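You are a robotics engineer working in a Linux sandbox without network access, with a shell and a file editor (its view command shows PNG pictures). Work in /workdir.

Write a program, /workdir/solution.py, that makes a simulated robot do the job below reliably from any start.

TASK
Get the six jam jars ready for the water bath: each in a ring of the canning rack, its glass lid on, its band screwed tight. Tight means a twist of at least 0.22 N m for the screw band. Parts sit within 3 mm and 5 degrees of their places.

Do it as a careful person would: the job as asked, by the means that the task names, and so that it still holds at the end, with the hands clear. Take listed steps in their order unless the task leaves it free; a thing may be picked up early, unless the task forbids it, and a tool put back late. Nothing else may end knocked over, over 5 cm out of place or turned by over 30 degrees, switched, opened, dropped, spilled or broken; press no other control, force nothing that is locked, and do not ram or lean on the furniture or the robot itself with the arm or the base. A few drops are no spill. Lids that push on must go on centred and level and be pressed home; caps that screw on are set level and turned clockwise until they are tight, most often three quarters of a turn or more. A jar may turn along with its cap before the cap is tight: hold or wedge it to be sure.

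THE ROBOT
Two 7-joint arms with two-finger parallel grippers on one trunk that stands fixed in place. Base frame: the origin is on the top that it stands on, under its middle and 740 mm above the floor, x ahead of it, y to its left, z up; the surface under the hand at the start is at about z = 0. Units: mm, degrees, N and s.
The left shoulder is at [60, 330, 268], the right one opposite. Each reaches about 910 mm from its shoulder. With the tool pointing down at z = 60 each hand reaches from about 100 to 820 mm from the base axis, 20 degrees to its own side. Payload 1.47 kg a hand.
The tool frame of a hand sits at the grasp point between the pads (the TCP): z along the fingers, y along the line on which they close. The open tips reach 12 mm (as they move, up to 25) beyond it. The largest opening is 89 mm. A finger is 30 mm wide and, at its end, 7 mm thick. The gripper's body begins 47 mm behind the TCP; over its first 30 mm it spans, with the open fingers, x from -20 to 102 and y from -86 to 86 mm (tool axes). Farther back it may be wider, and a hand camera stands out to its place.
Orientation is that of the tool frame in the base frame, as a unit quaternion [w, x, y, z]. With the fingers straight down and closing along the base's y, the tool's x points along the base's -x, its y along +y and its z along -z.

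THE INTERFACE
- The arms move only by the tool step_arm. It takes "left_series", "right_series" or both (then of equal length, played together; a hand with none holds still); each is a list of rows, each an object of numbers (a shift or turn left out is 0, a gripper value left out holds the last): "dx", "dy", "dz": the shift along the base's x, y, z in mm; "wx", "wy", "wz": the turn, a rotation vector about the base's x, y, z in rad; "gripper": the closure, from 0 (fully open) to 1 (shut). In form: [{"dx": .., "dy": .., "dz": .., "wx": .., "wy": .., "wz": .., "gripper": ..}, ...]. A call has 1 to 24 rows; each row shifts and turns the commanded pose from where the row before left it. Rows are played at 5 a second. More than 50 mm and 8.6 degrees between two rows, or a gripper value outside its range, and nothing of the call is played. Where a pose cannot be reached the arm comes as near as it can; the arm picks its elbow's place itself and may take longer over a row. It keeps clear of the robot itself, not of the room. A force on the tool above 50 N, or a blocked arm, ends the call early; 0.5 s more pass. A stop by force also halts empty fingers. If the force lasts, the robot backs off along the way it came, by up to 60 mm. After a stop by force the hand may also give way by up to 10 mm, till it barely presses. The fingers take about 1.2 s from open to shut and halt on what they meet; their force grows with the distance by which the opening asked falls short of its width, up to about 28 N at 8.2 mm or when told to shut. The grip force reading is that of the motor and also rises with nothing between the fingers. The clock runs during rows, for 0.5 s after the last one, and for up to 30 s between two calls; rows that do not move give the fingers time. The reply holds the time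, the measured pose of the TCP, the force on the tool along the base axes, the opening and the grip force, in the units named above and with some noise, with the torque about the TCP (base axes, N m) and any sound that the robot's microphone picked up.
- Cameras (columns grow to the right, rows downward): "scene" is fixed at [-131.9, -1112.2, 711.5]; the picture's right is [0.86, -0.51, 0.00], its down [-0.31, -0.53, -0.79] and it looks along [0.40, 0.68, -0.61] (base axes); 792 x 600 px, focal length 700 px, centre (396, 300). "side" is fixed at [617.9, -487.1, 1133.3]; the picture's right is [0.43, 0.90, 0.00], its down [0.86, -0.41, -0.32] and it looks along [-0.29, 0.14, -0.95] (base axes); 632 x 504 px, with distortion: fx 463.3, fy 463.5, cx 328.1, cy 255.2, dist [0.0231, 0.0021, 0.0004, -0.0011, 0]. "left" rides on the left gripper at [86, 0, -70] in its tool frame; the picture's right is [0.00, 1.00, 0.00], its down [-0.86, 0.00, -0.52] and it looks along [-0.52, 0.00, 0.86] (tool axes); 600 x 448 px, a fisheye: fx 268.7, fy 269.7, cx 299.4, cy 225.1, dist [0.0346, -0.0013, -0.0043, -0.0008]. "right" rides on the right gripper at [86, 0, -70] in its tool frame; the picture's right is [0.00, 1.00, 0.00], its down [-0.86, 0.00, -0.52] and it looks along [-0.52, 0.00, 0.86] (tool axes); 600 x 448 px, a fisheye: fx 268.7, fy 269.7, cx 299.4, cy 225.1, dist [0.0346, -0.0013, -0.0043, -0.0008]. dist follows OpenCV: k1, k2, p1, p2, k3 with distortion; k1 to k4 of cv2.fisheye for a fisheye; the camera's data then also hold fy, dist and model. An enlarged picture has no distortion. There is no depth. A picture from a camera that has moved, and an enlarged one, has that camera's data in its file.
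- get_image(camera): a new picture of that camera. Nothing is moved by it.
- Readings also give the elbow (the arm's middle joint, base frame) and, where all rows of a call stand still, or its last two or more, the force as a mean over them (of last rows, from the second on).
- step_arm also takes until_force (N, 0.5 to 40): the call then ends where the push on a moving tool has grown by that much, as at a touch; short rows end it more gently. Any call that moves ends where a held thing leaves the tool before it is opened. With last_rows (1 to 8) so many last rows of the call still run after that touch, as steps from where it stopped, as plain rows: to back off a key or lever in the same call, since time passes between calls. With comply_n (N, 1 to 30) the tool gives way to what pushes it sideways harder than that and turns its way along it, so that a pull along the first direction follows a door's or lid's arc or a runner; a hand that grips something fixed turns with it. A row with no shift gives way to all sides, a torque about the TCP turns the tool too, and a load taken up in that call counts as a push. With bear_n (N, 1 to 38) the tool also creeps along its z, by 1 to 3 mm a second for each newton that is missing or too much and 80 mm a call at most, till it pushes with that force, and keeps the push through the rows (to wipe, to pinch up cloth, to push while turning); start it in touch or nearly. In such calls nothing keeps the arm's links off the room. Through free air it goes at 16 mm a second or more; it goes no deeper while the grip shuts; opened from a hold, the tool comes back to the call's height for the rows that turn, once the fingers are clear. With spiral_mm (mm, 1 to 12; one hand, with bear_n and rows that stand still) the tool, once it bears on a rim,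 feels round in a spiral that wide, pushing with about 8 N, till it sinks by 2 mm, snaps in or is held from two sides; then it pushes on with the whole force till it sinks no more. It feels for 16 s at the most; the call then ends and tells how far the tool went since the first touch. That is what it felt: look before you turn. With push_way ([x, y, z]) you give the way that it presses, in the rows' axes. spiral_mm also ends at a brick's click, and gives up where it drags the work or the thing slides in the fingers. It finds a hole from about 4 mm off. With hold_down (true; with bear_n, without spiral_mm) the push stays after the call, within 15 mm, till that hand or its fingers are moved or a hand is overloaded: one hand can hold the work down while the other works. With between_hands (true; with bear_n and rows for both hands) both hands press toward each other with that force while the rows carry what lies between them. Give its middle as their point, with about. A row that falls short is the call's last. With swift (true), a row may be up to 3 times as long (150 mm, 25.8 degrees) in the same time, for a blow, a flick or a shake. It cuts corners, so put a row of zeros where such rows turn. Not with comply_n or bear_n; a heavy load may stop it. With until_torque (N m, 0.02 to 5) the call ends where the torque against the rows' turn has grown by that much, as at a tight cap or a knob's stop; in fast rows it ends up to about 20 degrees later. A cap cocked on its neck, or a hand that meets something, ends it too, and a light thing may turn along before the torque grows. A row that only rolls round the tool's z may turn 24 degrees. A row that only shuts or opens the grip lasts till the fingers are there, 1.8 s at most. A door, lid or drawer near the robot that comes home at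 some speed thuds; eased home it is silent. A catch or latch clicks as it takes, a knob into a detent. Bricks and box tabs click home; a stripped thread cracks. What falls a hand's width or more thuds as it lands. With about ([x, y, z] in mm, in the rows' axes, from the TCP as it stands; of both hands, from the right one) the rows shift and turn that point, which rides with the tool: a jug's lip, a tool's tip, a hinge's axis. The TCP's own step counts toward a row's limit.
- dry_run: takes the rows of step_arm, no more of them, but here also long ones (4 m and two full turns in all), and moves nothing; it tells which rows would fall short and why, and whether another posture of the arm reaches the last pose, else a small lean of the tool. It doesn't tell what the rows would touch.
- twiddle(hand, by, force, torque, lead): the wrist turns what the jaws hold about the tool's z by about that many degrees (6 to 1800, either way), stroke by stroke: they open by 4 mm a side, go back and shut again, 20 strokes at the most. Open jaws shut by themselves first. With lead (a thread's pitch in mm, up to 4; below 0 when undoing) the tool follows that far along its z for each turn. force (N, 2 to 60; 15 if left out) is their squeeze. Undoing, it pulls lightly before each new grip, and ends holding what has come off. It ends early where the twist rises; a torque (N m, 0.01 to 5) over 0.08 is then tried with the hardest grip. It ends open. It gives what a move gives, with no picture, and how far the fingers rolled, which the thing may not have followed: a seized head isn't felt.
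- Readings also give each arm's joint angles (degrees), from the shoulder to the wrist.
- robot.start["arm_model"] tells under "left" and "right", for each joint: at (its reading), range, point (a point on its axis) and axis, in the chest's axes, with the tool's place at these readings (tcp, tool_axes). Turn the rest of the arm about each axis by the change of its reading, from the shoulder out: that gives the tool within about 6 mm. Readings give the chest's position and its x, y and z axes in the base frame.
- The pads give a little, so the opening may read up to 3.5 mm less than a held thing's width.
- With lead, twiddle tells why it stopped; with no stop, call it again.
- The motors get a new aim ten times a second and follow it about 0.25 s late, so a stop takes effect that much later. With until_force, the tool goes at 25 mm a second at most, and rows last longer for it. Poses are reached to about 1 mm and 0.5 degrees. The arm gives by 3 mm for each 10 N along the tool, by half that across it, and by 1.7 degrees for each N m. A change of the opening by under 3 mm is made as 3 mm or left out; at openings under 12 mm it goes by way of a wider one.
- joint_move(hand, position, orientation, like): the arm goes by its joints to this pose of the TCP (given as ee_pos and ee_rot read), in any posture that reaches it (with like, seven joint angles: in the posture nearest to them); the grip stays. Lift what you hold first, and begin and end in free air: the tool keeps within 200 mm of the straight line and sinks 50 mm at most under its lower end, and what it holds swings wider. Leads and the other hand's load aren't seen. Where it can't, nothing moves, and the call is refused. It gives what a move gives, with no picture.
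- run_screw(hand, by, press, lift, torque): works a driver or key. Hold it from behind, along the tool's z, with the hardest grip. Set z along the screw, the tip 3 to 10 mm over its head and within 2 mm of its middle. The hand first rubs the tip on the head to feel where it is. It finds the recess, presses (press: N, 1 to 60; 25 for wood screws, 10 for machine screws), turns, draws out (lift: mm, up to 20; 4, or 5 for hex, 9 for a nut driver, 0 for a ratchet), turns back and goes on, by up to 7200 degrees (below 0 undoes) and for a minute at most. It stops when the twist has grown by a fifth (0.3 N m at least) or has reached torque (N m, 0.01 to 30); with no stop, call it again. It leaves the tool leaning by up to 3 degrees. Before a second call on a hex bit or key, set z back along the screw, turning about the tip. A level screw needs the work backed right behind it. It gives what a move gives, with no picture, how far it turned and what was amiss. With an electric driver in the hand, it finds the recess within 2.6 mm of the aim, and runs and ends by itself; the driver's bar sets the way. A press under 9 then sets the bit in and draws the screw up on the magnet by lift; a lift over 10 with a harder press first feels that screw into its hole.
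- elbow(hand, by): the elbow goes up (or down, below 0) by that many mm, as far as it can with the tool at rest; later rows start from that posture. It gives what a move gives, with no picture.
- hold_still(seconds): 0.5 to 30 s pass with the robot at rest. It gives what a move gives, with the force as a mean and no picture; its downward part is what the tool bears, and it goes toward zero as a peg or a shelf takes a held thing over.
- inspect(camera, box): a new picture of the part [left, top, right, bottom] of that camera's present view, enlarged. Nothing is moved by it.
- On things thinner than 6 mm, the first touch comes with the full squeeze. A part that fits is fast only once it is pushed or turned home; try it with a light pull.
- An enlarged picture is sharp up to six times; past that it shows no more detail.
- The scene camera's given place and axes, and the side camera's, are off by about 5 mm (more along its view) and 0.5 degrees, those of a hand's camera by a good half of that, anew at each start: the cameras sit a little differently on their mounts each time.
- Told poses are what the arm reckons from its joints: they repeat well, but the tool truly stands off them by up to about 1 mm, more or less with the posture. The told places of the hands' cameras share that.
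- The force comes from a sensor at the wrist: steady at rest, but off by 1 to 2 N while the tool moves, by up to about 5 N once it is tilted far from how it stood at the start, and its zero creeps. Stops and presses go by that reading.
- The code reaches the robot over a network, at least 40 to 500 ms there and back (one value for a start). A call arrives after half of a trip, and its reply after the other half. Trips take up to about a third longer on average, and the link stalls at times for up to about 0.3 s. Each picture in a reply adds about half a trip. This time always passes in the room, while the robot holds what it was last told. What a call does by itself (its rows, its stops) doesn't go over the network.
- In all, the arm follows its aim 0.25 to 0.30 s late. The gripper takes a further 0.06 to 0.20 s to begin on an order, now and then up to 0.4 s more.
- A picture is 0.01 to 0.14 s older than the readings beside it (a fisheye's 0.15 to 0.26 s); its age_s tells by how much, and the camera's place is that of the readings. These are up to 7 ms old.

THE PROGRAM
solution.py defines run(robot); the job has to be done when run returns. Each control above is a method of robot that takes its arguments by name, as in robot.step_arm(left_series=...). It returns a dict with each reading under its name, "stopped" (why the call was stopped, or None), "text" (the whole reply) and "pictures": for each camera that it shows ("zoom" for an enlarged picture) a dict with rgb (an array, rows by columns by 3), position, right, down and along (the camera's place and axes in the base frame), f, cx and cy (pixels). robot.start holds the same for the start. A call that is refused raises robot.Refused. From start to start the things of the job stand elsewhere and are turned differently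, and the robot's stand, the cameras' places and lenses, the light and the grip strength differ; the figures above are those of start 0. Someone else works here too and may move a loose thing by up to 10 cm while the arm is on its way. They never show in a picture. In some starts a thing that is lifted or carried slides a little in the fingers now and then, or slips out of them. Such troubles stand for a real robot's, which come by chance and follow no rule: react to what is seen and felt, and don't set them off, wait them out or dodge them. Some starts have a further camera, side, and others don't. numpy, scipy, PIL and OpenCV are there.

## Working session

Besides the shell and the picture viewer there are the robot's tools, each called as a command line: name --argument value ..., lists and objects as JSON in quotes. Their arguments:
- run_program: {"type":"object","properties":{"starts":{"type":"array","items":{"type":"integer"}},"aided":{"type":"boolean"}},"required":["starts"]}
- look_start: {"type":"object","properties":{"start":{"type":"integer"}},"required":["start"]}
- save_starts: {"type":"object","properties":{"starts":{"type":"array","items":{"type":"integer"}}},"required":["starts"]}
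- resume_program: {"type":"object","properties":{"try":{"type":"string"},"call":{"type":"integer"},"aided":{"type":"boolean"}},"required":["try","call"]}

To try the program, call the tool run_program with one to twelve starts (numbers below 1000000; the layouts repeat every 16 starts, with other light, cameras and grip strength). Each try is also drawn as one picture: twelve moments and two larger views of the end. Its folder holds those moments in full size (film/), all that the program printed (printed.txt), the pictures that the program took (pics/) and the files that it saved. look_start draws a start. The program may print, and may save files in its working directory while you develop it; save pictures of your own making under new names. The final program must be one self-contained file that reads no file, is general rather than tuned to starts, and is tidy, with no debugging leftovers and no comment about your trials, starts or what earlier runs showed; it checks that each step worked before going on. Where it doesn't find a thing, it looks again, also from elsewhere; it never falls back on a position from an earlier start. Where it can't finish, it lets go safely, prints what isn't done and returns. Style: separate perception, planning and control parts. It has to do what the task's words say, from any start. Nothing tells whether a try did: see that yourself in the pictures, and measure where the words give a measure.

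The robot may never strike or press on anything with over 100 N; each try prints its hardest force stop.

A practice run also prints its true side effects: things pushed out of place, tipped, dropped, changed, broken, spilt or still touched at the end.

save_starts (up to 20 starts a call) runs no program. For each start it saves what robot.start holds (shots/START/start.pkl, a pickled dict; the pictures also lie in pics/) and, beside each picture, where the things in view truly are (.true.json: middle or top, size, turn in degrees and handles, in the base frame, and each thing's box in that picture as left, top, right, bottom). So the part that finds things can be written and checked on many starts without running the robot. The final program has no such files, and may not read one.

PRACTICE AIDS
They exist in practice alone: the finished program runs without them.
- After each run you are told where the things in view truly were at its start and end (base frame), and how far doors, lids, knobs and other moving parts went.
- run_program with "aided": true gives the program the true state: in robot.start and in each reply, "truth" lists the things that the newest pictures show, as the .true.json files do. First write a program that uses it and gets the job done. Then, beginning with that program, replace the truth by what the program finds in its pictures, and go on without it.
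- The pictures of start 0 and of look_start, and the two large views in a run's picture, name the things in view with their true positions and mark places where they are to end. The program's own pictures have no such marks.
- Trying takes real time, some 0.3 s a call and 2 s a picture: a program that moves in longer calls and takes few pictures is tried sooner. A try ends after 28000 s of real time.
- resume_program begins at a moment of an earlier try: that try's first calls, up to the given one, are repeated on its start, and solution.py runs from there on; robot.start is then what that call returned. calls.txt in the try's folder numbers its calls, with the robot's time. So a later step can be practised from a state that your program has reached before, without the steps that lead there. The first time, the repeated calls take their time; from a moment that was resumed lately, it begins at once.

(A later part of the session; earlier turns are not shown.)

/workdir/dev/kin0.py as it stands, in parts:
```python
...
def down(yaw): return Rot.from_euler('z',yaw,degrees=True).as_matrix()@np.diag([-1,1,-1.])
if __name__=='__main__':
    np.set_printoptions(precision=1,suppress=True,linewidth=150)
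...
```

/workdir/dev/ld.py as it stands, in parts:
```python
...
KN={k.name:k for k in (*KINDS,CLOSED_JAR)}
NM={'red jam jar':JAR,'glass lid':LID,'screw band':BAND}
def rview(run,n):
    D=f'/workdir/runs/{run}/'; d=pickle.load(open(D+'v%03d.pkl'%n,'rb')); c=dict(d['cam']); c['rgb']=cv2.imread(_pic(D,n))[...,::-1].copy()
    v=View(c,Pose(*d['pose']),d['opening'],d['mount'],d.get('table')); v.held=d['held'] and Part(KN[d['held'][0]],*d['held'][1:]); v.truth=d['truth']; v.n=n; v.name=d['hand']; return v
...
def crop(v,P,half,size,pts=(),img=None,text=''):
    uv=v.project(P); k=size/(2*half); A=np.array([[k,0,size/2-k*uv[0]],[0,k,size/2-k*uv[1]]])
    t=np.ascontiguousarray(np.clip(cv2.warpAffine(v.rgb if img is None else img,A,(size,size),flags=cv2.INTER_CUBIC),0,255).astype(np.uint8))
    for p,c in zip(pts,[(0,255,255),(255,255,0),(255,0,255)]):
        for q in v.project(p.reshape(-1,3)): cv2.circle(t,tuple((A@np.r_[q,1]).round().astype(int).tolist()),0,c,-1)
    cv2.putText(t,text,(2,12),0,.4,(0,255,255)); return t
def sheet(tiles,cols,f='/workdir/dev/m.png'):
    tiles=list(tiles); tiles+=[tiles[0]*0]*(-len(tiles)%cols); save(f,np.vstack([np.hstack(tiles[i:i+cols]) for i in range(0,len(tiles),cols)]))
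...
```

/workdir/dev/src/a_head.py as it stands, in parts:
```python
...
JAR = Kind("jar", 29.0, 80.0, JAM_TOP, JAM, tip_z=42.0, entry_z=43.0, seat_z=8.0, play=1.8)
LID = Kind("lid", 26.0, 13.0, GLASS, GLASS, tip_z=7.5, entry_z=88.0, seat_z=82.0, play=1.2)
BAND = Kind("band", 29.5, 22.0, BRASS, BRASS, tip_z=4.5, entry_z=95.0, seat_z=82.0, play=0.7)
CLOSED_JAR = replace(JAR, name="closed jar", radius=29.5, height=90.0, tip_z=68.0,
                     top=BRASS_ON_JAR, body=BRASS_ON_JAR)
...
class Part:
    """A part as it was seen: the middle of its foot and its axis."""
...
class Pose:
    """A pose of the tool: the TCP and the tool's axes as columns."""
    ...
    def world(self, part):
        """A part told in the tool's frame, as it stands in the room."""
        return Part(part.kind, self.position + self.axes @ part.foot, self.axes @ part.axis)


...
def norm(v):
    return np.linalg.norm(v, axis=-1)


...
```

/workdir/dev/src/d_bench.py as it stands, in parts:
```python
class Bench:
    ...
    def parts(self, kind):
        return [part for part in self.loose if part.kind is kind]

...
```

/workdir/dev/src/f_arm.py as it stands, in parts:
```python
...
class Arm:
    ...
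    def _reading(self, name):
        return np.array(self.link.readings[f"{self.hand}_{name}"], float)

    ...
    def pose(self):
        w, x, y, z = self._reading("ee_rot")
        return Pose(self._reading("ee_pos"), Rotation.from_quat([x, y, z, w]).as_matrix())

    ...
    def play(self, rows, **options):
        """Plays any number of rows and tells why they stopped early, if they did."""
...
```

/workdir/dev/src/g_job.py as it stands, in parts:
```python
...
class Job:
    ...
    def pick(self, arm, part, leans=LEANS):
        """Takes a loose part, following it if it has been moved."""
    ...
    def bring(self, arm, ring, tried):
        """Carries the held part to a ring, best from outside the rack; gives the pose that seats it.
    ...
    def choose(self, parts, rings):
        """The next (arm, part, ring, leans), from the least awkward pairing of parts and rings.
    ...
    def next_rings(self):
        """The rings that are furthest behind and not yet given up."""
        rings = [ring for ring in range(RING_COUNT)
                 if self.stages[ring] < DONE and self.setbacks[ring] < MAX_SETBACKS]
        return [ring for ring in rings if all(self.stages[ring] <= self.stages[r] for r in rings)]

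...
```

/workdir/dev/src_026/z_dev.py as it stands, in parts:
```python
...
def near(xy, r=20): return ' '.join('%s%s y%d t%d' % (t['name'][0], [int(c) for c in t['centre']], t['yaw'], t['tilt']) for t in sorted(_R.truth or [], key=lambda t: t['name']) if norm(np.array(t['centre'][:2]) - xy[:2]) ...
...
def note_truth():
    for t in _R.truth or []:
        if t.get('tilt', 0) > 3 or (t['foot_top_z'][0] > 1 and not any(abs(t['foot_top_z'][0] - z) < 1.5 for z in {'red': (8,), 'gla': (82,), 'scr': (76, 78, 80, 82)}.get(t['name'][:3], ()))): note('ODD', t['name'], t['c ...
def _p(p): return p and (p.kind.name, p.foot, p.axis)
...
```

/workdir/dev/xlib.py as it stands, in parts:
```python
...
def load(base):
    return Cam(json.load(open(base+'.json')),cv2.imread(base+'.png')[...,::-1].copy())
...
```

```bash
cd /workdir; sed -n '/^\[1[0-9][0-9] /p' runs/027_start46/log.txt | cut -c1-170 | head -48; echo; tail -12 runs/027_start35/log.txt | cut -c1-260; grep -h -E "set down|took" runs/027*/log.txt | cut -c1-110
```

```text
[101 244s]    rack [ 357.1  213.2] 88.06 0.7
[101 244s]    seated jar [ 0.2  0.5 -0. ] score 0.83 r[360, 293, 48] y-35 t0
[101 244s] jar [ 297.5  491. ] left ring 2 [ 286.6  175.6] (0, 8, 16, 24, 32, -24, -32, -40)
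[106 252s]    pick [ 297.7  490. ] moved 1.1 room 25.0 score 0.90 lean 0 [0, -40, -31, 154, -22, 64, -71]
[110 260s]    way [293, 471, 92] [284, 424, 92] [281, 347, 122] [285, 246, 122] [286, 175, 122]
[113 267s]    held [  0.2   0.7  62.9] slid [ 0.   0.7  0. ] turned 0.0 score 0.70 [16, -32, 20, 163, 14, 48, 50]
[113 267s]    rack [ 357.4  212.8] 88.03 0.57
[118 279s]    touched gap 0.4 [ 286.5  175.3]
[122 283s]    rack [ 357.3  212.5] 88.01 0.64
[122 283s]    seated jar [ 0.8  0.5  0. ] score 0.83 r[287, 176, 48] y129 t0
[122 283s] jar [ 366.3  616.5] left ring 1 [ 289.4  254.9] (0, 8, 16, 24, -24, -32)
[127 294s]    pick [ 366.2  616. ] moved 0.5 room 14.6 score 0.92 lean 0 [-36, -7, -7, 131, -1, 56, 100]
[131 302s]    way [364, 611, 92] [352, 593, 92] [334, 558, 92] [317, 498, 92] [304, 416, 92] [295, 319, 124] [289, 254, 122]
[135 310s]    held [ 4.1 -0.3 70.1] slid [ 3.8 -0.3  7.3] turned 0.0 score 0.10 [6, -41, 14, 169, 12, 52, 51]
[135 310s]    rack [ 368.9  187.4] 81.16 0.6
[136 310s]    way [292, 252, 148] [298, 246, 122] [303, 241, 122] [306, 237, 122]
[139 319s]    held [ 52.8   0.   69.3] slid [ 52.5   0.    6.5] turned 33.5 score 0.29 [36, -34, -17, 165, -13, 50, -80]
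[139 319s]    rack [ 362.9  165.3] 85.35 0.53
[140 319s]    way [307, 237, 125] [297, 210, 122]
[143 323s]    held [51.8 -0.6 70.5] slid [51.4 -0.6  7.7] turned 31.5 score 0.34 [39, -34, -14, 165, -10, 49, -73]
[143 323s]    rack [ 358.5  147. ] 89.25 0.48
[144 323s]    way [286, 221, 160] [262, 229, 149] [283, 190, 146]
[147 330s]    held [ 55.7   0.6  76. ] slid [ 4.   1.2  5.5] turned 13.0 score 0.70 [24, -6, 7, 138, 1, 80, -1]
[147 330s]    rack [ 358.6  145.9] 89.31 0.25
[147 330s] SETBACK the place for the jar in ring 2 is not plainly seen
[151 340s] jar [ 504.9  435.6] left ring 3 [ 357.7   65.9] (0, 8, 16, 24, 32, -24, -32, -40)
[157 352s]    pick [ 504.5  435.7] moved 0.5 room 25.0 score 0.81 lean 0 [-38, 0, 25, 124, 0, 56, 0]
[161 359s]    way [506, 404, 92] [497, 351, 92] [474, 286, 92] [439, 208, 122] [393, 122, 122] [357, 65, 122]
[162 362s]    stop: stopped in row 6 (left hand): the held thing left the tool; the commanded p [ 503.2  374.8   94.2] 26
[162 362s] SETBACK the jar slipped out of the hand
[172 381s] took lid width 52.0 lean 32 [-68, 6, 3, 152, 68, 33, 43]
[173 381s]    way [264, 612, 59] [254, 597, 59] [248, 593, 59] [250, 599, 59] [264, 608, 59] [281, 610, 79]
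[177 393s]    set down [ 260.  620.    0.] gap 0.6 lean -66 [-48, 40, 26, 118, -54, 94, 169]
[194 416s] SAMPLE lid [186, 190, 194] [ 260.  620.] [('gla', [226, 640, 7], 0)]

[227 411s]    dry: right hand would fall short: row 15, 16, 17, 18, 19, 20 (row 15: the arm would meet the robot's body; short by 9.0 mm and 23.0 degrees; another posture of the arm reaches the last pose)
[228 411s]    way [158, 23, 64] [171, 18, 64] [170, 51, 64] [162, 76, 64] [156, 65, 84]
[230 418s]    stop: out of reach [ 158.5   67.9   63.9] 27
[230 418s] ['right hand out of reach, approached as far as the arm can: row 2 (row 2: joint 5, 7 at its end (1 is at the shoulder); short by 3.0 mm and 3.0 degrees)'] [-61, -5, 137, 164, 175, 51, -175]
[230 418s] SETBACK the right hand did not get there: out of reach
[232 419s]    dry: right hand would fall short: row 1 (row 1: joint 5, 7 at its end (1 is at the shoulder); short by 17.0 mm and 0.0 degrees; another posture of the arm reaches the last pose)
[233 419s]    dry: right hand would fall short: row 1 (row 1: joint 5, 7 at its end (1 is at the shoulder); short by 17.0 mm and 0.0 degrees; another posture of the arm reaches the last pose)
[234 419s]    dry: right hand would fall short: row 1 (row 1: joint 5, 7 at its end (1 is at the shoulder); short by 17.0 mm and 0.0 degrees; another posture of the arm reaches the last pose)
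[235 419s]    dry: right hand would fall short: row 1 (row 1: joint 5, 7 at its end (1 is at the shoulder); short by 17.0 mm and 0.0 degrees; another posture of the arm reaches the last pose)
[236 420s]    stop: out of reach [ 158.8   68.2   70. ] 8
[236 420s] ['right hand out of reach, approached as far as the arm can: row 1 (row 1: joint 5, 7 at its end (1 is at the shoulder); short by 38.0 mm and 0.0 degrees)'] [-49, -3, 125, 164, 175, 50, -176]
[236 420s] end [1, 1, 1, 0, 0, 1] real 578
[160 328s] took lid width 52.0 lean 32 [-36, 30, 26, 115, -18, 71, 1]
[165 339s]    set down [ 420. -460.    0.] gap -0.0 lean -66 [-78, 34, 25, 131, 50, 65, -155]
[191 376s] took band width 59.2 lean 32 [-21, 27, 34, 124, -42, 65, -18]
[196 387s]    set down [ 480. -340.    0.] gap 0.5 lean -66 [-58, 48, 33, 109, 28, 74, -142]
[221 422s] took band width 59.2 lean -16 [-47, 17, 40, 136, 8, 36, -113]
[226 431s]    set down [ 480. -340.    0.] gap -3.3 lean -66 [-62, 49, 39, 111, 25, 71, -140]
[250 465s] took jar width 58.0 lean 32 [-5, 19, 66, 141, 14, 48, 51]
[256 480s]    set down [ 140.   40.    0.] gap -3.3 lean -66 [68, 14, -18, 164, 120, 68, -175]
[169 334s] took lid width 52.0 lean 32 [46, 14, 26, 144, -93, 26, -52]
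[175 349s]    set down [240. -80.   0.] gap -0.2 lean -66 [95, 66, 6, 88, 116, -81, -22]
[224 409s] took band width 58.5 lean 24 [-27, -28, 116, 143, 6, 33, -74]
[154 303s] took lid width 51.6 lean 32 [15, 14, 19, 142, -99, 21, -54]
[160 316s]    set down [ 440. -100.    0.] gap 1.5 lean -66 [-33, 38, 35, 129, 57, 54, -151]
[185 351s] took band width 59.2 lean 32 [-87, 14, 27, 143, 63, 26, 51]
[191 364s]    set down [ 300. -680.    0.] gap -0.1 lean -66 [-168, 90, 56, 140, -159, 4, 43]
[225 406s] took band width 58.8 lean 24 [-22, 71, -59, 73, -139, -82, 127]
[231 417s]    set down [ 300. -680.    0.] gap 0.2 lean -66 [-90, 52, 3, 149, -55, -75, -21]
[297 461s] took jar width 57.6 lean 24 [69, 51, -55, 92, -148, -40, 30]
[306 476s]    set down [ 580. -100.    0.] gap -0.8 lean -66 [2, 62, -9, 99, -83, -70, 23]
[172 381s] took lid width 52.0 lean 32 [-68, 6, 3, 152, 68, 33, 43]
[177 393s]    set down [ 260.  620.    0.] gap 0.6 lean -66 [-48, 40, 26, 118, -54, 94, 169]
[204 440s] took band width 59.2 lean 32 [-6, 26, 58, 137, -66, 62, -28]
[210 453s]    set down [360. -60.   0.] gap 0.0 lean -66 [-25, 45, 40, 121, 32, 64, -143]
[234 491s] took band width 58.8 lean 16 [6, 14, 42, 139, -42, 40, -50]
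[239 503s]    set down [ 280. -220.    0.] gap -3.3 lean -66 [-30, 39, 31, 126, 9, 80, -156]
[266 546s] took jar width 57.6 lean 32 [-49, 49, 14, 75, 10, 82, 39]
[271 558s]    set down [ 560.  620.    0.] gap 0.7 lean -66 [3, 38, -16, 117, -93, 52, 154]
```

```bash
cd /workdir; sed -n '129,136p' runs/027_start46/calls.txt | cut -c1-220; cd dev; cat > t9.py <<'E'
from ld import *
vs=[rview('027_start46',n) for n in (122,135,139)]
for v in vs: print([(t['name'][:3],t['centre'],t['tilt']) for t in v.truth if norm(np.array(t['centre'][:2])-[340,220])<130])
sheet([cv2.resize(v.rgb,(420,314)) for v in vs],3)
E
python3 t9.py
```

```text
129 299.5 s step_arm
130 301.5 s step_arm
131 301.9 s dry_run
132 307.6 s step_arm
133 308.8 s step_arm
134 310.1 s hold_still
135 310.4 s get_image
136 312.1 s dry_run
[('can', [357.0, 213.0, 35.0], 0), ('red', [360.0, 293.0, 48.0], 0), ('red', [287.0, 176.0, 48.0], 0)]
[('can', [368.0, 188.0, 35.0], 0), ('red', [313.0, 279.0, 84.0], 62), ('red', [380.0, 265.0, 48.0], 0), ('red', [294.0, 160.0, 48.0], 0)]
[('can', [363.0, 165.0, 35.0], 0), ('red', [297.0, 211.0, 77.0], 45), ('red', [370.0, 245.0, 48.0], 0), ('red', [291.0, 132.0, 48.0], 0)]
```

View /workdir/dev/m.png

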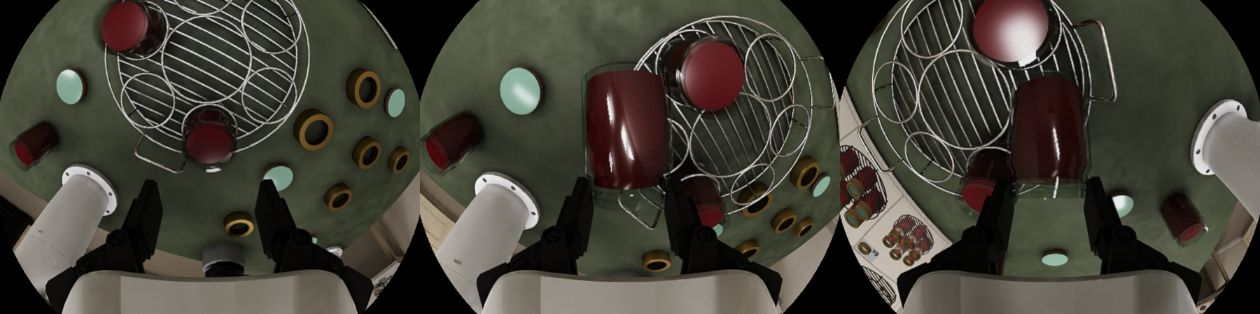

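```bash
cd /workdir/dev; cat > t12.py <<'E'
from ld import *
for D in sorted(sum((glob.glob(f'/workdir/runs/{a}*/') for a in sys.argv[1:]),[])):
    for f in sorted(glob.glob(D+'v*.pkl'),key=lambda f:int(os.path.basename(f)[1:-4])):
        d=pickle.load(open(f,'rb'))
        if not d.get('held') or not d['truth']: continue
        k=KN[d['held'][0]]; h=Pose(*d['pose']); p=h.world(Part(JAR if k is CLOSED_JAR else k,*d['held'][1:]))
        ts=[t for t in d['truth'] if NM.get(t['name']) is p.kind and norm(t['centre']-p.middle)<50]
        if not ts: continue
        t=min(ts,key=lambda t:norm(t['centre']-p.middle)); e=t['centre']-p.middle
        if norm(e)>3.5 or abs(t['tilt']-p.tilt)>2: print(D[14:-1],os.path.basename(f),k.name,(e@h.axes).round(),t['tilt'],round(p.tilt))
E
python3 t12.py 014 015 016 017 018 019 025 026
```

```text
014_start12 v188.pkl jar [-5. -2.  4.] 0 0
014_start12 v250.pkl lid [-3. -0.  3.] 1 0
014_start12 v260.pkl lid [-3. -0.  3.] 1 0
014_start12 v270.pkl lid [-2. -2.  3.] 2 0
014_start12 v280.pkl lid [-5. -0.  5.] 2 0
014_start12 v338.pkl lid [-6. -2.  5.] 0 0
014_start12 v348.pkl lid [-9. -3.  7.] 0 0
014_start12 v358.pkl lid [-8. -1.  7.] 0 0
014_start12 v368.pkl lid [-4. -1.  6.] 1 0
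014_start12 v404.pkl lid [-5. -2.  4.] 0 0
014_start12 v414.pkl lid [-5. -3.  4.] 1 0
014_start12 v424.pkl lid [-6. -3.  4.] 1 0
014_start12 v434.pkl lid [-4. -2.  2.] 4 0
014_start12 v470.pkl lid [-4. -2.  3.] 1 0
014_start12 v480.pkl lid [-3. -1.  2.] 5 0
014_start12 v490.pkl lid [-2. -2.  2.] 4 0
014_start5 v146.pkl jar [-4.  0.  1.] 0 0
014_start5 v188.pkl jar [-2. -0.  3.] 0 0
016_start12 v228.pkl jar [ 1. -0. -5.] 1 0
016_start3 v292.pkl lid [ 3. -0. -2.] 0 0
019_start1 v1044.pkl closed jar [-6. -0.  0.] 0 0
019_start3 v935.pkl closed jar [-2. -1. -3.] 1 0
019_start5 v222.pkl jar [-0.  1.  7.] 0 0
025_start37 v182.pkl jar [1. 0. 4.] 0 0
025_start37 v186.pkl jar [ 11.   1. -13.] 8 0
025_start37 v233.pkl jar [ 11.   1. -13.] 8 0
025_start37 v771.pkl band [ 1.  2. -5.] 0 0
025_start37 v1054.pkl closed jar [ 19.  -0. -17.] 6 0
025_start37 v1101.pkl closed jar [ 19.  -1. -17.] 6 0
025_start37 v1151.pkl closed jar [ 20.  -1. -17.] 7 0
025_start43 v554.pkl lid [0. 0. 4.] 0 0
026_start37 v182.pkl jar [-1.  0.  5.] 0 0
```

```bash
cd /workdir/dev; cat > x4.py <<'E'
def experiment(job):
    arm = job.arms[0]; play = arm.play
    def chunks(rows, **o):
        if not arm.held or o: return play(rows, **o)
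        for i in range(0, len(rows), 4):
            s = play(rows[i:i + 4]); p = arm.pose.position
            print(p, '%.0f' % arm.pose.heading, near(p, 40), arm._reading('ft_force'), arm.opening)
            if s: return s
    arm.play = chunks
    a, part, ring, leans = job.choose(job.bench.parts(JAR), job.next_rings())
    job.pick(a, part, leans); job.bring(a, ring, [])
E
python3 build.py ../runs/027_start46/ck122.pkl x4.py
```

```text
Traceback (most recent call last):
  File "/workdir/dev/build.py", line 7, in <module>
    if a.endswith('.pkl'): s+='\n_CK = %r\n'%base64.b64encode(zlib.compress(open(a,'rb').read()))
                                                                            ~~~~^^^^^^^^
FileNotFoundError: [Errno 2] No such file or directory: '../runs/027_start46/ck122.pkl'
```

resume_program --try "runs/027_start46" --call 122 --aided true

```text
start 46: the program ran to its end; ended at 786 s after 233 calls; force stops 0; side effects: none; picture: runs/028_start46/film.png
truly, at the start (base frame, mm): canning rack middle [357.0, 213.0, 35.0], turned 88.0 degrees; red jam jar middle [149.0, 432.0, 40.0], turned 63.0 degrees; glass lid middle [256.0, 384.0, 7.0], turned -158.0 degrees; red jam jar middle [504.0, 435.0, 40.0], turned 175.0 degrees; glass lid middle [388.0, 489.0, 7.0], turned -114.0 degrees; red jam jar middle [366.0, 615.0, 40.0], turned 84.0 degrees; glass lid middle [276.0, 624.0, 7.0], turned -124.0 degrees; red jam jar middle [394.0, 391.0, 40.0], turned -157.0 degrees; glass lid middle [120.0, -175.0, 7.0], turned -111.0 degrees; red jam jar middle [298.0, 490.0, 40.0], turned 50.0 degrees; glass lid middle [478.0, -92.0, 7.0], turned 174.0 degrees; red jam jar middle [534.0, 613.0, 40.0], turned 84.0 degrees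; glass lid middle [249.0, 34.0, 7.0], turned -139.0 degrees; screw band middle [266.0, -122.0, 11.0], turned 75.0 degrees; screw band middle [370.0, -101.0, 11.0], turned -168.0 degrees; screw band middle [124.0, 34.0, 11.0], turned -71.0 degrees
truly, at the end (base frame, mm): canning rack middle [317.0, 106.0, 35.0], turned 71.0 degrees; red jam jar middle [149.0, 432.0, 40.0], turned 63.0 degrees; glass lid middle [250.0, 378.0, 7.0], turned -164.0 degrees; red jam jar middle [493.0, 433.0, 40.0], turned 166.0 degrees; glass lid middle [388.0, 489.0, 7.0], turned -114.0 degrees; red jam jar middle [262.0, 175.0, 67.0], turned -115.0 degrees; glass lid middle [276.0, 624.0, 7.0], turned -124.0 degrees; red jam jar middle [341.0, 180.0, 48.0], turned -42.0 degrees; glass lid middle [120.0, -175.0, 7.0], turned -111.0 degrees; red jam jar middle [238.0, 90.0, 48.0], turned 116.0 degrees; glass lid middle [478.0, -92.0, 7.0], turned 174.0 degrees; red jam jar middle [349.0, 180.0, 128.0], turned -52.0 degrees; glass lid middle [221.0, 4.0, 7.0], turned -142.0 degrees; screw band middle [266.0, -122.0, 11.0], turned 75.0 degrees; screw band middle [370.0, -101.0, 11.0], turned -168.0 degrees; screw band middle [124.0, 34.0, 11.0], turned -71.0 degrees
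Traceback (most recent call last):
  File "solution.py", line 1163, in travel
    arm.move(*way)
    ~~~~~~~~^^^^^^
  File "solution.py", line 1044, in move
    raise Setback(f"the {self.hand} hand did not get there: {stopped or 'out of reach'}")
<run_path>.Setback: the left hand did not get there: out of reach

During handling of the above exception, another exception occurred:

Traceback (most recent call last):
  File "solution.py", line 1145, in rise
    arm.move(*next(filter(arm.can_follow, ways), ways[-1]))
    ~~~~~~~~^^^^^^^^^^^^^^^^^^^^^^^^^^^^^^^^^^^^^^^^^^^^^^^
  File "solution.py", line 1044, in move
    raise Setback(f"the {self.hand} hand did not get there: {stopped or 'out of reach'}")
<run_path>.Setback: the left hand did not get there: out of reach
[125 603s] SETBACK the jar slipped out of the hand
[203 725s] SETBACK the jar does not go home in ring 2
[230 781s] SETBACK the left hand did not get there: out of reach
[233 786s] end [0, 0, 0, 0, 0, 0] real 873
```

```bash
cd /workdir/dev; sed -i 's/^    arm.play = chunks/    arm.play = chunks; job.stages = [1, 0, 1, 0, 0, 0]; job.bench.rack.yaw = 88.0; arm.station = None; job.arms[1].station = "parked"\n    job.bench.loose = [p for p in job.bench.loose if min(norm(p.xy - [394, 391]), norm(p.xy - [298, 490])) > 20]/' x4.py; python3 build.py $(ls -tr ../runs/025_start46/ck??.pkl | head -1) x4.py; grep "jar \[" ../runs/027_start46/log.txt | head -2 | cut -c1-80
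```

```text
1752 lines
[78 179s] jar [ 395.1  390.8] left ring 0 [ 359.9  293.2] (0, 8, 16, 24, 32, -24
[101 244s]    seated jar [ 0.2  0.5 -0. ] score 0.83 r[360, 293, 48] y-35 t0
```

```bash
cd /workdir; tail -14 solution.py | cut -c1-160; ls runs | tail -3
```

```text
_CK = b'eJztmQlQE2cUgDcQAgh4dIJFSxnqtMBUTT1QUXCzhCpKEFS01KqxISQGiEkMCYZBJKXDIV1bimu9UKjiIJ1qFQHFYwmgIkXFk+qUiooHSkDIFFBLpRuQkpBNdjlqpzP9M5Pdffve+9773/s3O39U1G3v

def experiment(job):
    arm = job.arms[0]; play = arm.play
    def chunks(rows, **o):
        if not arm.held or o: return play(rows, **o)
        for i in range(0, len(rows), 4):
            s = play(rows[i:i + 4]); p = arm.pose.position
            print(p, '%.0f' % arm.pose.heading, near(p, 40), arm._reading('ft_force'), arm.opening)
            if s: return s
    arm.play = chunks; job.stages = [1, 0, 1, 0, 0, 0]; job.bench.rack.yaw = 88.0; arm.station = None; job.arms[1].station = "parked"
    job.bench.loose = [p for p in job.bench.loose if min(norm(p.xy - [394, 391]), norm(p.xy - [298, 490])) > 20]
    a, part, ring, leans = job.choose(job.bench.parts(JAR), job.next_rings())
    job.pick(a, part, leans); job.bring(a, ring, [])
027_start40
027_start46
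028_start46
```

resume_program --try "runs/027_start46" --call 122 --aided true

```text
start 46: the program ran to its end; ended at 317 s after 17 calls; force stops 0; side effects: jr jar2 is still touched; picture: runs/029_start46/film.png
truly, at the start (base frame, mm): canning rack middle [357.0, 213.0, 35.0], turned 88.0 degrees; red jam jar middle [149.0, 432.0, 40.0], turned 63.0 degrees; glass lid middle [256.0, 384.0, 7.0], turned -158.0 degrees; red jam jar middle [504.0, 435.0, 40.0], turned 175.0 degrees; glass lid middle [388.0, 489.0, 7.0], turned -114.0 degrees; red jam jar middle [366.0, 615.0, 40.0], turned 84.0 degrees; glass lid middle [276.0, 624.0, 7.0], turned -124.0 degrees; red jam jar middle [394.0, 391.0, 40.0], turned -157.0 degrees; glass lid middle [120.0, -175.0, 7.0], turned -111.0 degrees; red jam jar middle [298.0, 490.0, 40.0], turned 50.0 degrees; glass lid middle [478.0, -92.0, 7.0], turned 174.0 degrees; red jam jar middle [534.0, 613.0, 40.0], turned 84.0 degrees; glass lid middle [249.0, 34.0, 7.0], turned -139.0 degrees; screw band middle [266.0, -122.0, 11.0], turned 75.0 degrees; screw band middle [370.0, -101.0, 11.0], turned -168.0 degrees; screw band middle [124.0, 34.0, 11.0], turned -71.0 degrees
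truly, at the end (base frame, mm): canning rack middle [357.0, 213.0, 35.0], turned 88.0 degrees; red jam jar middle [149.0, 432.0, 40.0], turned 63.0 degrees; glass lid middle [256.0, 384.0, 7.0], turned -158.0 degrees; red jam jar middle [504.0, 435.0, 40.0], turned 175.0 degrees; glass lid middle [388.0, 489.0, 7.0], turned -114.0 degrees; red jam jar middle [424.0, 170.0, 100.0], turned 27.0 degrees; glass lid middle [276.0, 624.0, 7.0], turned -124.0 degrees; red jam jar middle [360.0, 293.0, 48.0], turned -35.0 degrees; glass lid middle [120.0, -175.0, 7.0], turned -111.0 degrees; red jam jar middle [287.0, 176.0, 48.0], turned 129.0 degrees; glass lid middle [478.0, -92.0, 7.0], turned 174.0 degrees; red jam jar middle [534.0, 613.0, 40.0], turned 84.0 degrees; glass lid middle [249.0, 34.0, 7.0], turned -139.0 degrees; screw band middle [266.0, -122.0, 11.0], turned 75.0 degrees; screw band middle [370.0, -101.0, 11.0], turned -168.0 degrees; screw band middle [124.0, 34.0, 11.0], turned -71.0 degrees
[ 393.5  563.2   93.5] 130 r[394, 562, 71] y80 t0 [ 0.3  0.4 -3.1] 57.6
[ 431.1  485.4  158.9] 125 r[431, 485, 136] y75 t0 [ 0.3  0.4 -3.4] 57.6
[ 472.7  386.6  158.2] 119 r[473, 386, 135] y69 t0 [ 0.3  0.5 -3.6] 57.6
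[ 497.5  320.3  105.7] 114 r[497, 319, 83] y65 t0 [ 0.3  0.4 -3.4] 57.6
[ 517.8  247.7  147.9] 108 r[517, 247, 125] y58 t0 [ 0.2  0.5 -3.4] 57.6
[ 517.1  164.   147.8] 95 r[517, 163, 125] y45 t0 [ 0.2  0.5 -3.2] 57.6
[ 465.9  156.5  148.4] 83 r[465, 156, 126] y33 t0 [ 0.2  0.4 -3.4] 57.6
[ 425.   170.4  122.6] 76 r[425, 170, 100] y27 t0 [ 0.1  0.6 -3.3] 57.6
[94 316s] end [1, 0, 1, 0, 0, 0] real 58
```

```bash
cd /workdir/dev; sed -i 's/job.pick(a, part, leans); job.bring(a, ring, \[\])/job.pick(a, part, leans); job.bring(a, 1, []); print(_LOG[-1], joints(arm))/' x4.py; python3 build.py $(ls -tr ../runs/025_start46/ck??.pkl | head -1) x4.py
```

```text
1752 lines
```

resume_program --try "runs/027_start46" --call 122 --aided true

```text
start 46: the program ran to its end; ended at 315 s after 16 calls; force stops 0; side effects: jr jar2 is still touched; picture: runs/030_start46/film.png
truly, at the start (base frame, mm): canning rack middle [357.0, 213.0, 35.0], turned 88.0 degrees; red jam jar middle [149.0, 432.0, 40.0], turned 63.0 degrees; glass lid middle [256.0, 384.0, 7.0], turned -158.0 degrees; red jam jar middle [504.0, 435.0, 40.0], turned 175.0 degrees; glass lid middle [388.0, 489.0, 7.0], turned -114.0 degrees; red jam jar middle [366.0, 615.0, 40.0], turned 84.0 degrees; glass lid middle [276.0, 624.0, 7.0], turned -124.0 degrees; red jam jar middle [394.0, 391.0, 40.0], turned -157.0 degrees; glass lid middle [120.0, -175.0, 7.0], turned -111.0 degrees; red jam jar middle [298.0, 490.0, 40.0], turned 50.0 degrees; glass lid middle [478.0, -92.0, 7.0], turned 174.0 degrees; red jam jar middle [534.0, 613.0, 40.0], turned 84.0 degrees; glass lid middle [249.0, 34.0, 7.0], turned -139.0 degrees; screw band middle [266.0, -122.0, 11.0], turned 75.0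 degrees; screw band middle [370.0, -101.0, 11.0], turned -168.0 degrees; screw band middle [124.0, 34.0, 11.0], turned -71.0 degrees
truly, at the end (base frame, mm): canning rack middle [357.0, 213.0, 35.0], turned 88.0 degrees; red jam jar middle [149.0, 432.0, 40.0], turned 63.0 degrees; glass lid middle [256.0, 384.0, 7.0], turned -158.0 degrees; red jam jar middle [504.0, 435.0, 40.0], turned 175.0 degrees; glass lid middle [388.0, 489.0, 7.0], turned -114.0 degrees; red jam jar middle [289.0, 255.0, 99.0], turned -8.0 degrees; glass lid middle [276.0, 624.0, 7.0], turned -124.0 degrees; red jam jar middle [360.0, 293.0, 48.0], turned -35.0 degrees; glass lid middle [120.0, -175.0, 7.0], turned -111.0 degrees; red jam jar middle [287.0, 176.0, 48.0], turned 129.0 degrees; glass lid middle [478.0, -92.0, 7.0], turned 174.0 degrees; red jam jar middle [534.0, 613.0, 40.0], turned 84.0 degrees; glass lid middle [249.0, 34.0, 7.0], turned -139.0 degrees; screw band middle [266.0, -122.0, 11.0], turned 75.0 degrees; screw band middle [370.0, -101.0, 11.0], turned -168.0 degrees; screw band middle [124.0, 34.0, 11.0], turned -71.0 degrees
[ 360.8  606.6   93.3] 123 r[361, 606, 70] y73 t0 [ 0.3  0.3 -3.2] 57.6
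[ 339.7  572.7   93.2] 103 r[340, 572, 70] y53 t0 [ 0.2  0.3 -3.5] 57.6
[ 317.   498.4   93.5] 83 r[317, 498, 71] y33 t0 [ 0.4  0.4 -3.2] 57.6
[ 302.9  400.7  108.1] 65 r[303, 400, 85] y15 t0 [ 0.3  0.5 -3.3] 57.6
[ 296.8  336.9  124.8] 55 r[296, 336, 102] y5 t0 [ 0.2  0.6 -3.4] 57.6
[ 291.4  271.5  123.8] 45 r[291, 271, 101] y-5 t0 [ 0.3  0.6 -3.5] 57.6
[ 289.7  255.3  122.6] 42 r[289, 255, 99] y-8 t0 [ 0.3  0.5 -3.4] 57.6
[86 303s]    way [363, 611, 93] [351, 593, 93] [333, 558, 93] [316, 499, 93] [304, 416, 93] [295, 320, 124] [289, 255, 122] [6, -41, 14, 170, 12, 51, 51]
[93 315s] end [1, 0, 1, 0, 0, 0] real 40
```

```bash
cd /workdir/dev; sed -i 's/len(rows), 4)/len(rows), 24)/; s/rows\[i:i + 4\]/rows[i:i + 24]/' x4.py; python3 build.py $(ls -tr ../runs/025_start46/ck??.pkl | head -1) x4.py; grep -E "slid" ../runs/025_start46/log.txt | awk -F'slid' '{print substr($2,1,19)}' | tr '\n' ' '
```

```text
1752 lines
 [ 0.  -0.1  0. ] t  [-0.  -0.3  0. ] t  [-0.   0.2  0. ] t  [ 0.  -0.1  0. ] t  [-0.  0. -0.] turn  [ 0.  -0.3  0. ] t  [-0.  -0.2  2. ] t  [-0.   0.4  0. ] t  [ 0.   0.2  0. ] t  [-0.   0.2 -0. ] t  [-0.   0.2  0. ] t  [ 0.   0.6 -0. ] t  [-0.   0.1 -0. ] t  [-0. -0.  0.] turn  [-0.   0.1  0. ] t  [-0.  -0.1  0. ] t  [ 0. -0.  0.] turn  [-0.   0.1  0. ] t  [ 0.   0.2  1.6] t  [ 0.   0.3  2.3] t  [-0.   0.2  0. ] t  [ 0.1  0.9  1.6] t  [ 0.  0.  0.] turn  [ 0.   0.6  0. ] t 
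```

resume_program --try "runs/027_start46" --call 122 --aided true

```text
start 46: the program ran to its end; ended at 310 s after 11 calls; force stops 0; side effects: jr jar2 is still touched; picture: runs/031_start46/film.png
truly, at the start (base frame, mm): canning rack middle [357.0, 213.0, 35.0], turned 88.0 degrees; red jam jar middle [149.0, 432.0, 40.0], turned 63.0 degrees; glass lid middle [256.0, 384.0, 7.0], turned -158.0 degrees; red jam jar middle [504.0, 435.0, 40.0], turned 175.0 degrees; glass lid middle [388.0, 489.0, 7.0], turned -114.0 degrees; red jam jar middle [366.0, 615.0, 40.0], turned 84.0 degrees; glass lid middle [276.0, 624.0, 7.0], turned -124.0 degrees; red jam jar middle [394.0, 391.0, 40.0], turned -157.0 degrees; glass lid middle [120.0, -175.0, 7.0], turned -111.0 degrees; red jam jar middle [298.0, 490.0, 40.0], turned 50.0 degrees; glass lid middle [478.0, -92.0, 7.0], turned 174.0 degrees; red jam jar middle [534.0, 613.0, 40.0], turned 84.0 degrees; glass lid middle [249.0, 34.0, 7.0], turned -139.0 degrees; screw band middle [266.0, -122.0, 11.0], turned 75.0 degrees; screw band middle [370.0, -101.0, 11.0], turned -168.0 degrees; screw band middle [124.0, 34.0, 11.0], turned -71.0 degrees
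truly, at the end (base frame, mm): canning rack middle [357.0, 213.0, 35.0], turned 88.0 degrees; red jam jar middle [149.0, 432.0, 40.0], turned 63.0 degrees; glass lid middle [256.0, 384.0, 7.0], turned -158.0 degrees; red jam jar middle [504.0, 435.0, 40.0], turned 175.0 degrees; glass lid middle [388.0, 489.0, 7.0], turned -114.0 degrees; red jam jar middle [288.0, 255.0, 100.0], turned -8.0 degrees; glass lid middle [276.0, 624.0, 7.0], turned -124.0 degrees; red jam jar middle [360.0, 293.0, 48.0], turned -35.0 degrees; glass lid middle [120.0, -175.0, 7.0], turned -111.0 degrees; red jam jar middle [287.0, 176.0, 48.0], turned 129.0 degrees; glass lid middle [478.0, -92.0, 7.0], turned 174.0 degrees; red jam jar middle [534.0, 613.0, 40.0], turned 84.0 degrees; glass lid middle [249.0, 34.0, 7.0], turned -139.0 degrees; screw band middle [266.0, -122.0, 11.0], turned 75.0 degrees; screw band middle [370.0, -101.0, 11.0], turned -168.0 degrees; screw band middle [124.0, 34.0, 11.0], turned -71.0 degrees
[ 290.3  270.6  123.3] 44 r[290, 270, 101] y-5 t0 [ 0.3  0.6 -3.3] 57.6
[ 288.5  255.1  122.9] 42 r[288, 255, 100] y-8 t0 [ 0.2  0.4 -3.3] 57.6
[86 303s]    way [364, 611, 92] [352, 593, 92] [333, 558, 92] [317, 498, 92] [304, 416, 92] [295, 319, 124] [289, 255, 121] [6, -42, 14, 170, 12, 52, 51]
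[88 310s] end [1, 0, 1, 0, 0, 0] real 30
```

```bash
cd /workdir/dev; cat > odd.py <<'E'
"""lists runs of views in which the truth holds an oddly lying, unheld part"""
from ld import *
def odd(t,rack):
    k=NM.get(t['name'])
    if not k: return False
    z=t['foot_top_z'][0]; c=np.array(t['centre'][:2])
    if t['tilt']>4: return True
    if z<1.5: return False
    return rack is not None and abs(norm(c-rack)-80)>3.5 or not any(abs(z-s)<1.6 for s in {JAR:(8,),LID:(82,),BAND:(76,78,80,82)}[k])
def samples(run):
    D=f'/workdir/runs/{run}/'; out={}; rack=None
    for f in sorted(glob.glob(D+'v*.pkl'),key=lambda f:int(os.path.basename(f)[1:-4])):
        d=pickle.load(open(f,'rb'))
        if d.get('held') or not d['truth']: continue
        rack=next((np.array(t['centre'][:2]) for t in d['truth'] if 'rack' in t['name']),rack)
        for t in d['truth']:
            if odd(t,rack):
                key=next((k for k in out if k[0]==t['name'][:3] and norm(np.subtract(k[1],t['centre']))<4),(t['name'][:3],tuple(int(c) for c in t['centre']),t['tilt']))
                out.setdefault(key,[]).append(int(os.path.basename(f)[1:-4]))
    return out
if __name__=='__main__':
    for D in sorted(sum((glob.glob(f'/workdir/runs/{a}*') for a in sys.argv[1:]),[])):
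        for k,ns in samples(os.path.basename(D)).items(): print(os.path.basename(D),k,ns[:6],len(ns))
E
python3 odd.py 014_start10 024 025_start34 025_start43 027 028
```

```text
014_start10 ('red', (529, 316, 28), 90) [85, 90, 95, 111, 116, 132] 36
025_start34 ('gla', (371, 138, 15), 180) [263, 271, 276, 281, 297, 305] 124
025_start34 ('red', (297, 151, 67), 25) [754, 761, 765, 771, 774, 777] 50
025_start34 ('gla', (314, 152, 104), 25) [754, 761, 765, 771, 774, 777] 50
025_start34 ('scr', (313, 152, 102), 25) [754, 761, 765, 771, 774, 777] 50
025_start43 ('red', (263, 61, 82), 180) [135, 139, 143, 148] 4
025_start43 ('red', (182, 98, 29), 90) [164, 169, 186, 192, 209, 216] 66
025_start43 ('red', (174, 89, 29), 90) [494, 502, 506, 515] 4
025_start43 ('red', (185, 124, 29), 90) [526, 534, 538, 547, 562, 568] 29
027_start33 ('red', (137, 36, 28), 90) [260, 265, 269, 274, 280, 295] 16
027_start33 ('gla', (364, 8, 95), 0) [295, 299, 303, 309, 324, 328] 11
027_start33 ('red', (388, -197, 82), 0) [354, 358, 362] 3
027_start40 ('scr', (304, -681, 30), 90) [195, 203, 207, 219] 4
027_start40 ('scr', (300, -681, 11), 180) [235, 240, 244, 256, 310, 333] 20
027_start40 ('red', (582, -101, 28), 90) [310, 333, 337, 342, 348, 362] 16
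027_start40 ('gla', (517, -653, 7), 180) [362, 366, 370, 375, 390, 394] 11
027_start40 ('red', (423, -548, 82), 0) [420, 424, 428] 3
027_start46 ('scr', (356, -58, 30), 90) [214, 220, 224, 228] 4
028_start46 ('red', (302, 289, 67), 21) [212] 1
```

```bash
cd /workdir/dev; cat > fs.py <<'E'
FS=[('014_start10','jar',(529,316,28),(85,90,95)),
('025_start34','closed jar',(299,151,71),(754,761,765)),
('025_start43','jar',(263,61,82),(135,139,143)),
('025_start43','jar',(185,124,29),(526,534,538)),
('027_start33','jar',(137,36,28),(265,269,274)),
('027_start33','lid',(364,8,95),(295,299,303)),
('027_start33','jar',(388,-197,82),(354,358,362)),
('027_start40','band',(304,-681,30),(203,207,219)),
('027_start40','band',(300,-681,11),(240,244,256)),
('027_start40','jar',(582,-101,28),(333,337,342)),
('027_start40','lid',(517,-653,7),(362,366,370)),
('027_start46','band',(356,-58,30),(220,224,228)),
('027_start40','jar',(423,-548,82),(420,424,428)),
('025_start34','lid',(371,138,15),(263,271,276)),
]
E
cat > t9.py <<'E'
from ld import *
from fs import FS
T=[]
for run,k,c,ns in FS[1:13]:
    for n in ns:
        v=rview(run,n); c=np.array(c,float); T.append(crop(v,c,270*(62 if 'jar' in k else 42)/norm(c-v.origin),150,text=str(n)))
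sheet(T,9)
E
python3 t9.py
```

```text
(no output)
```

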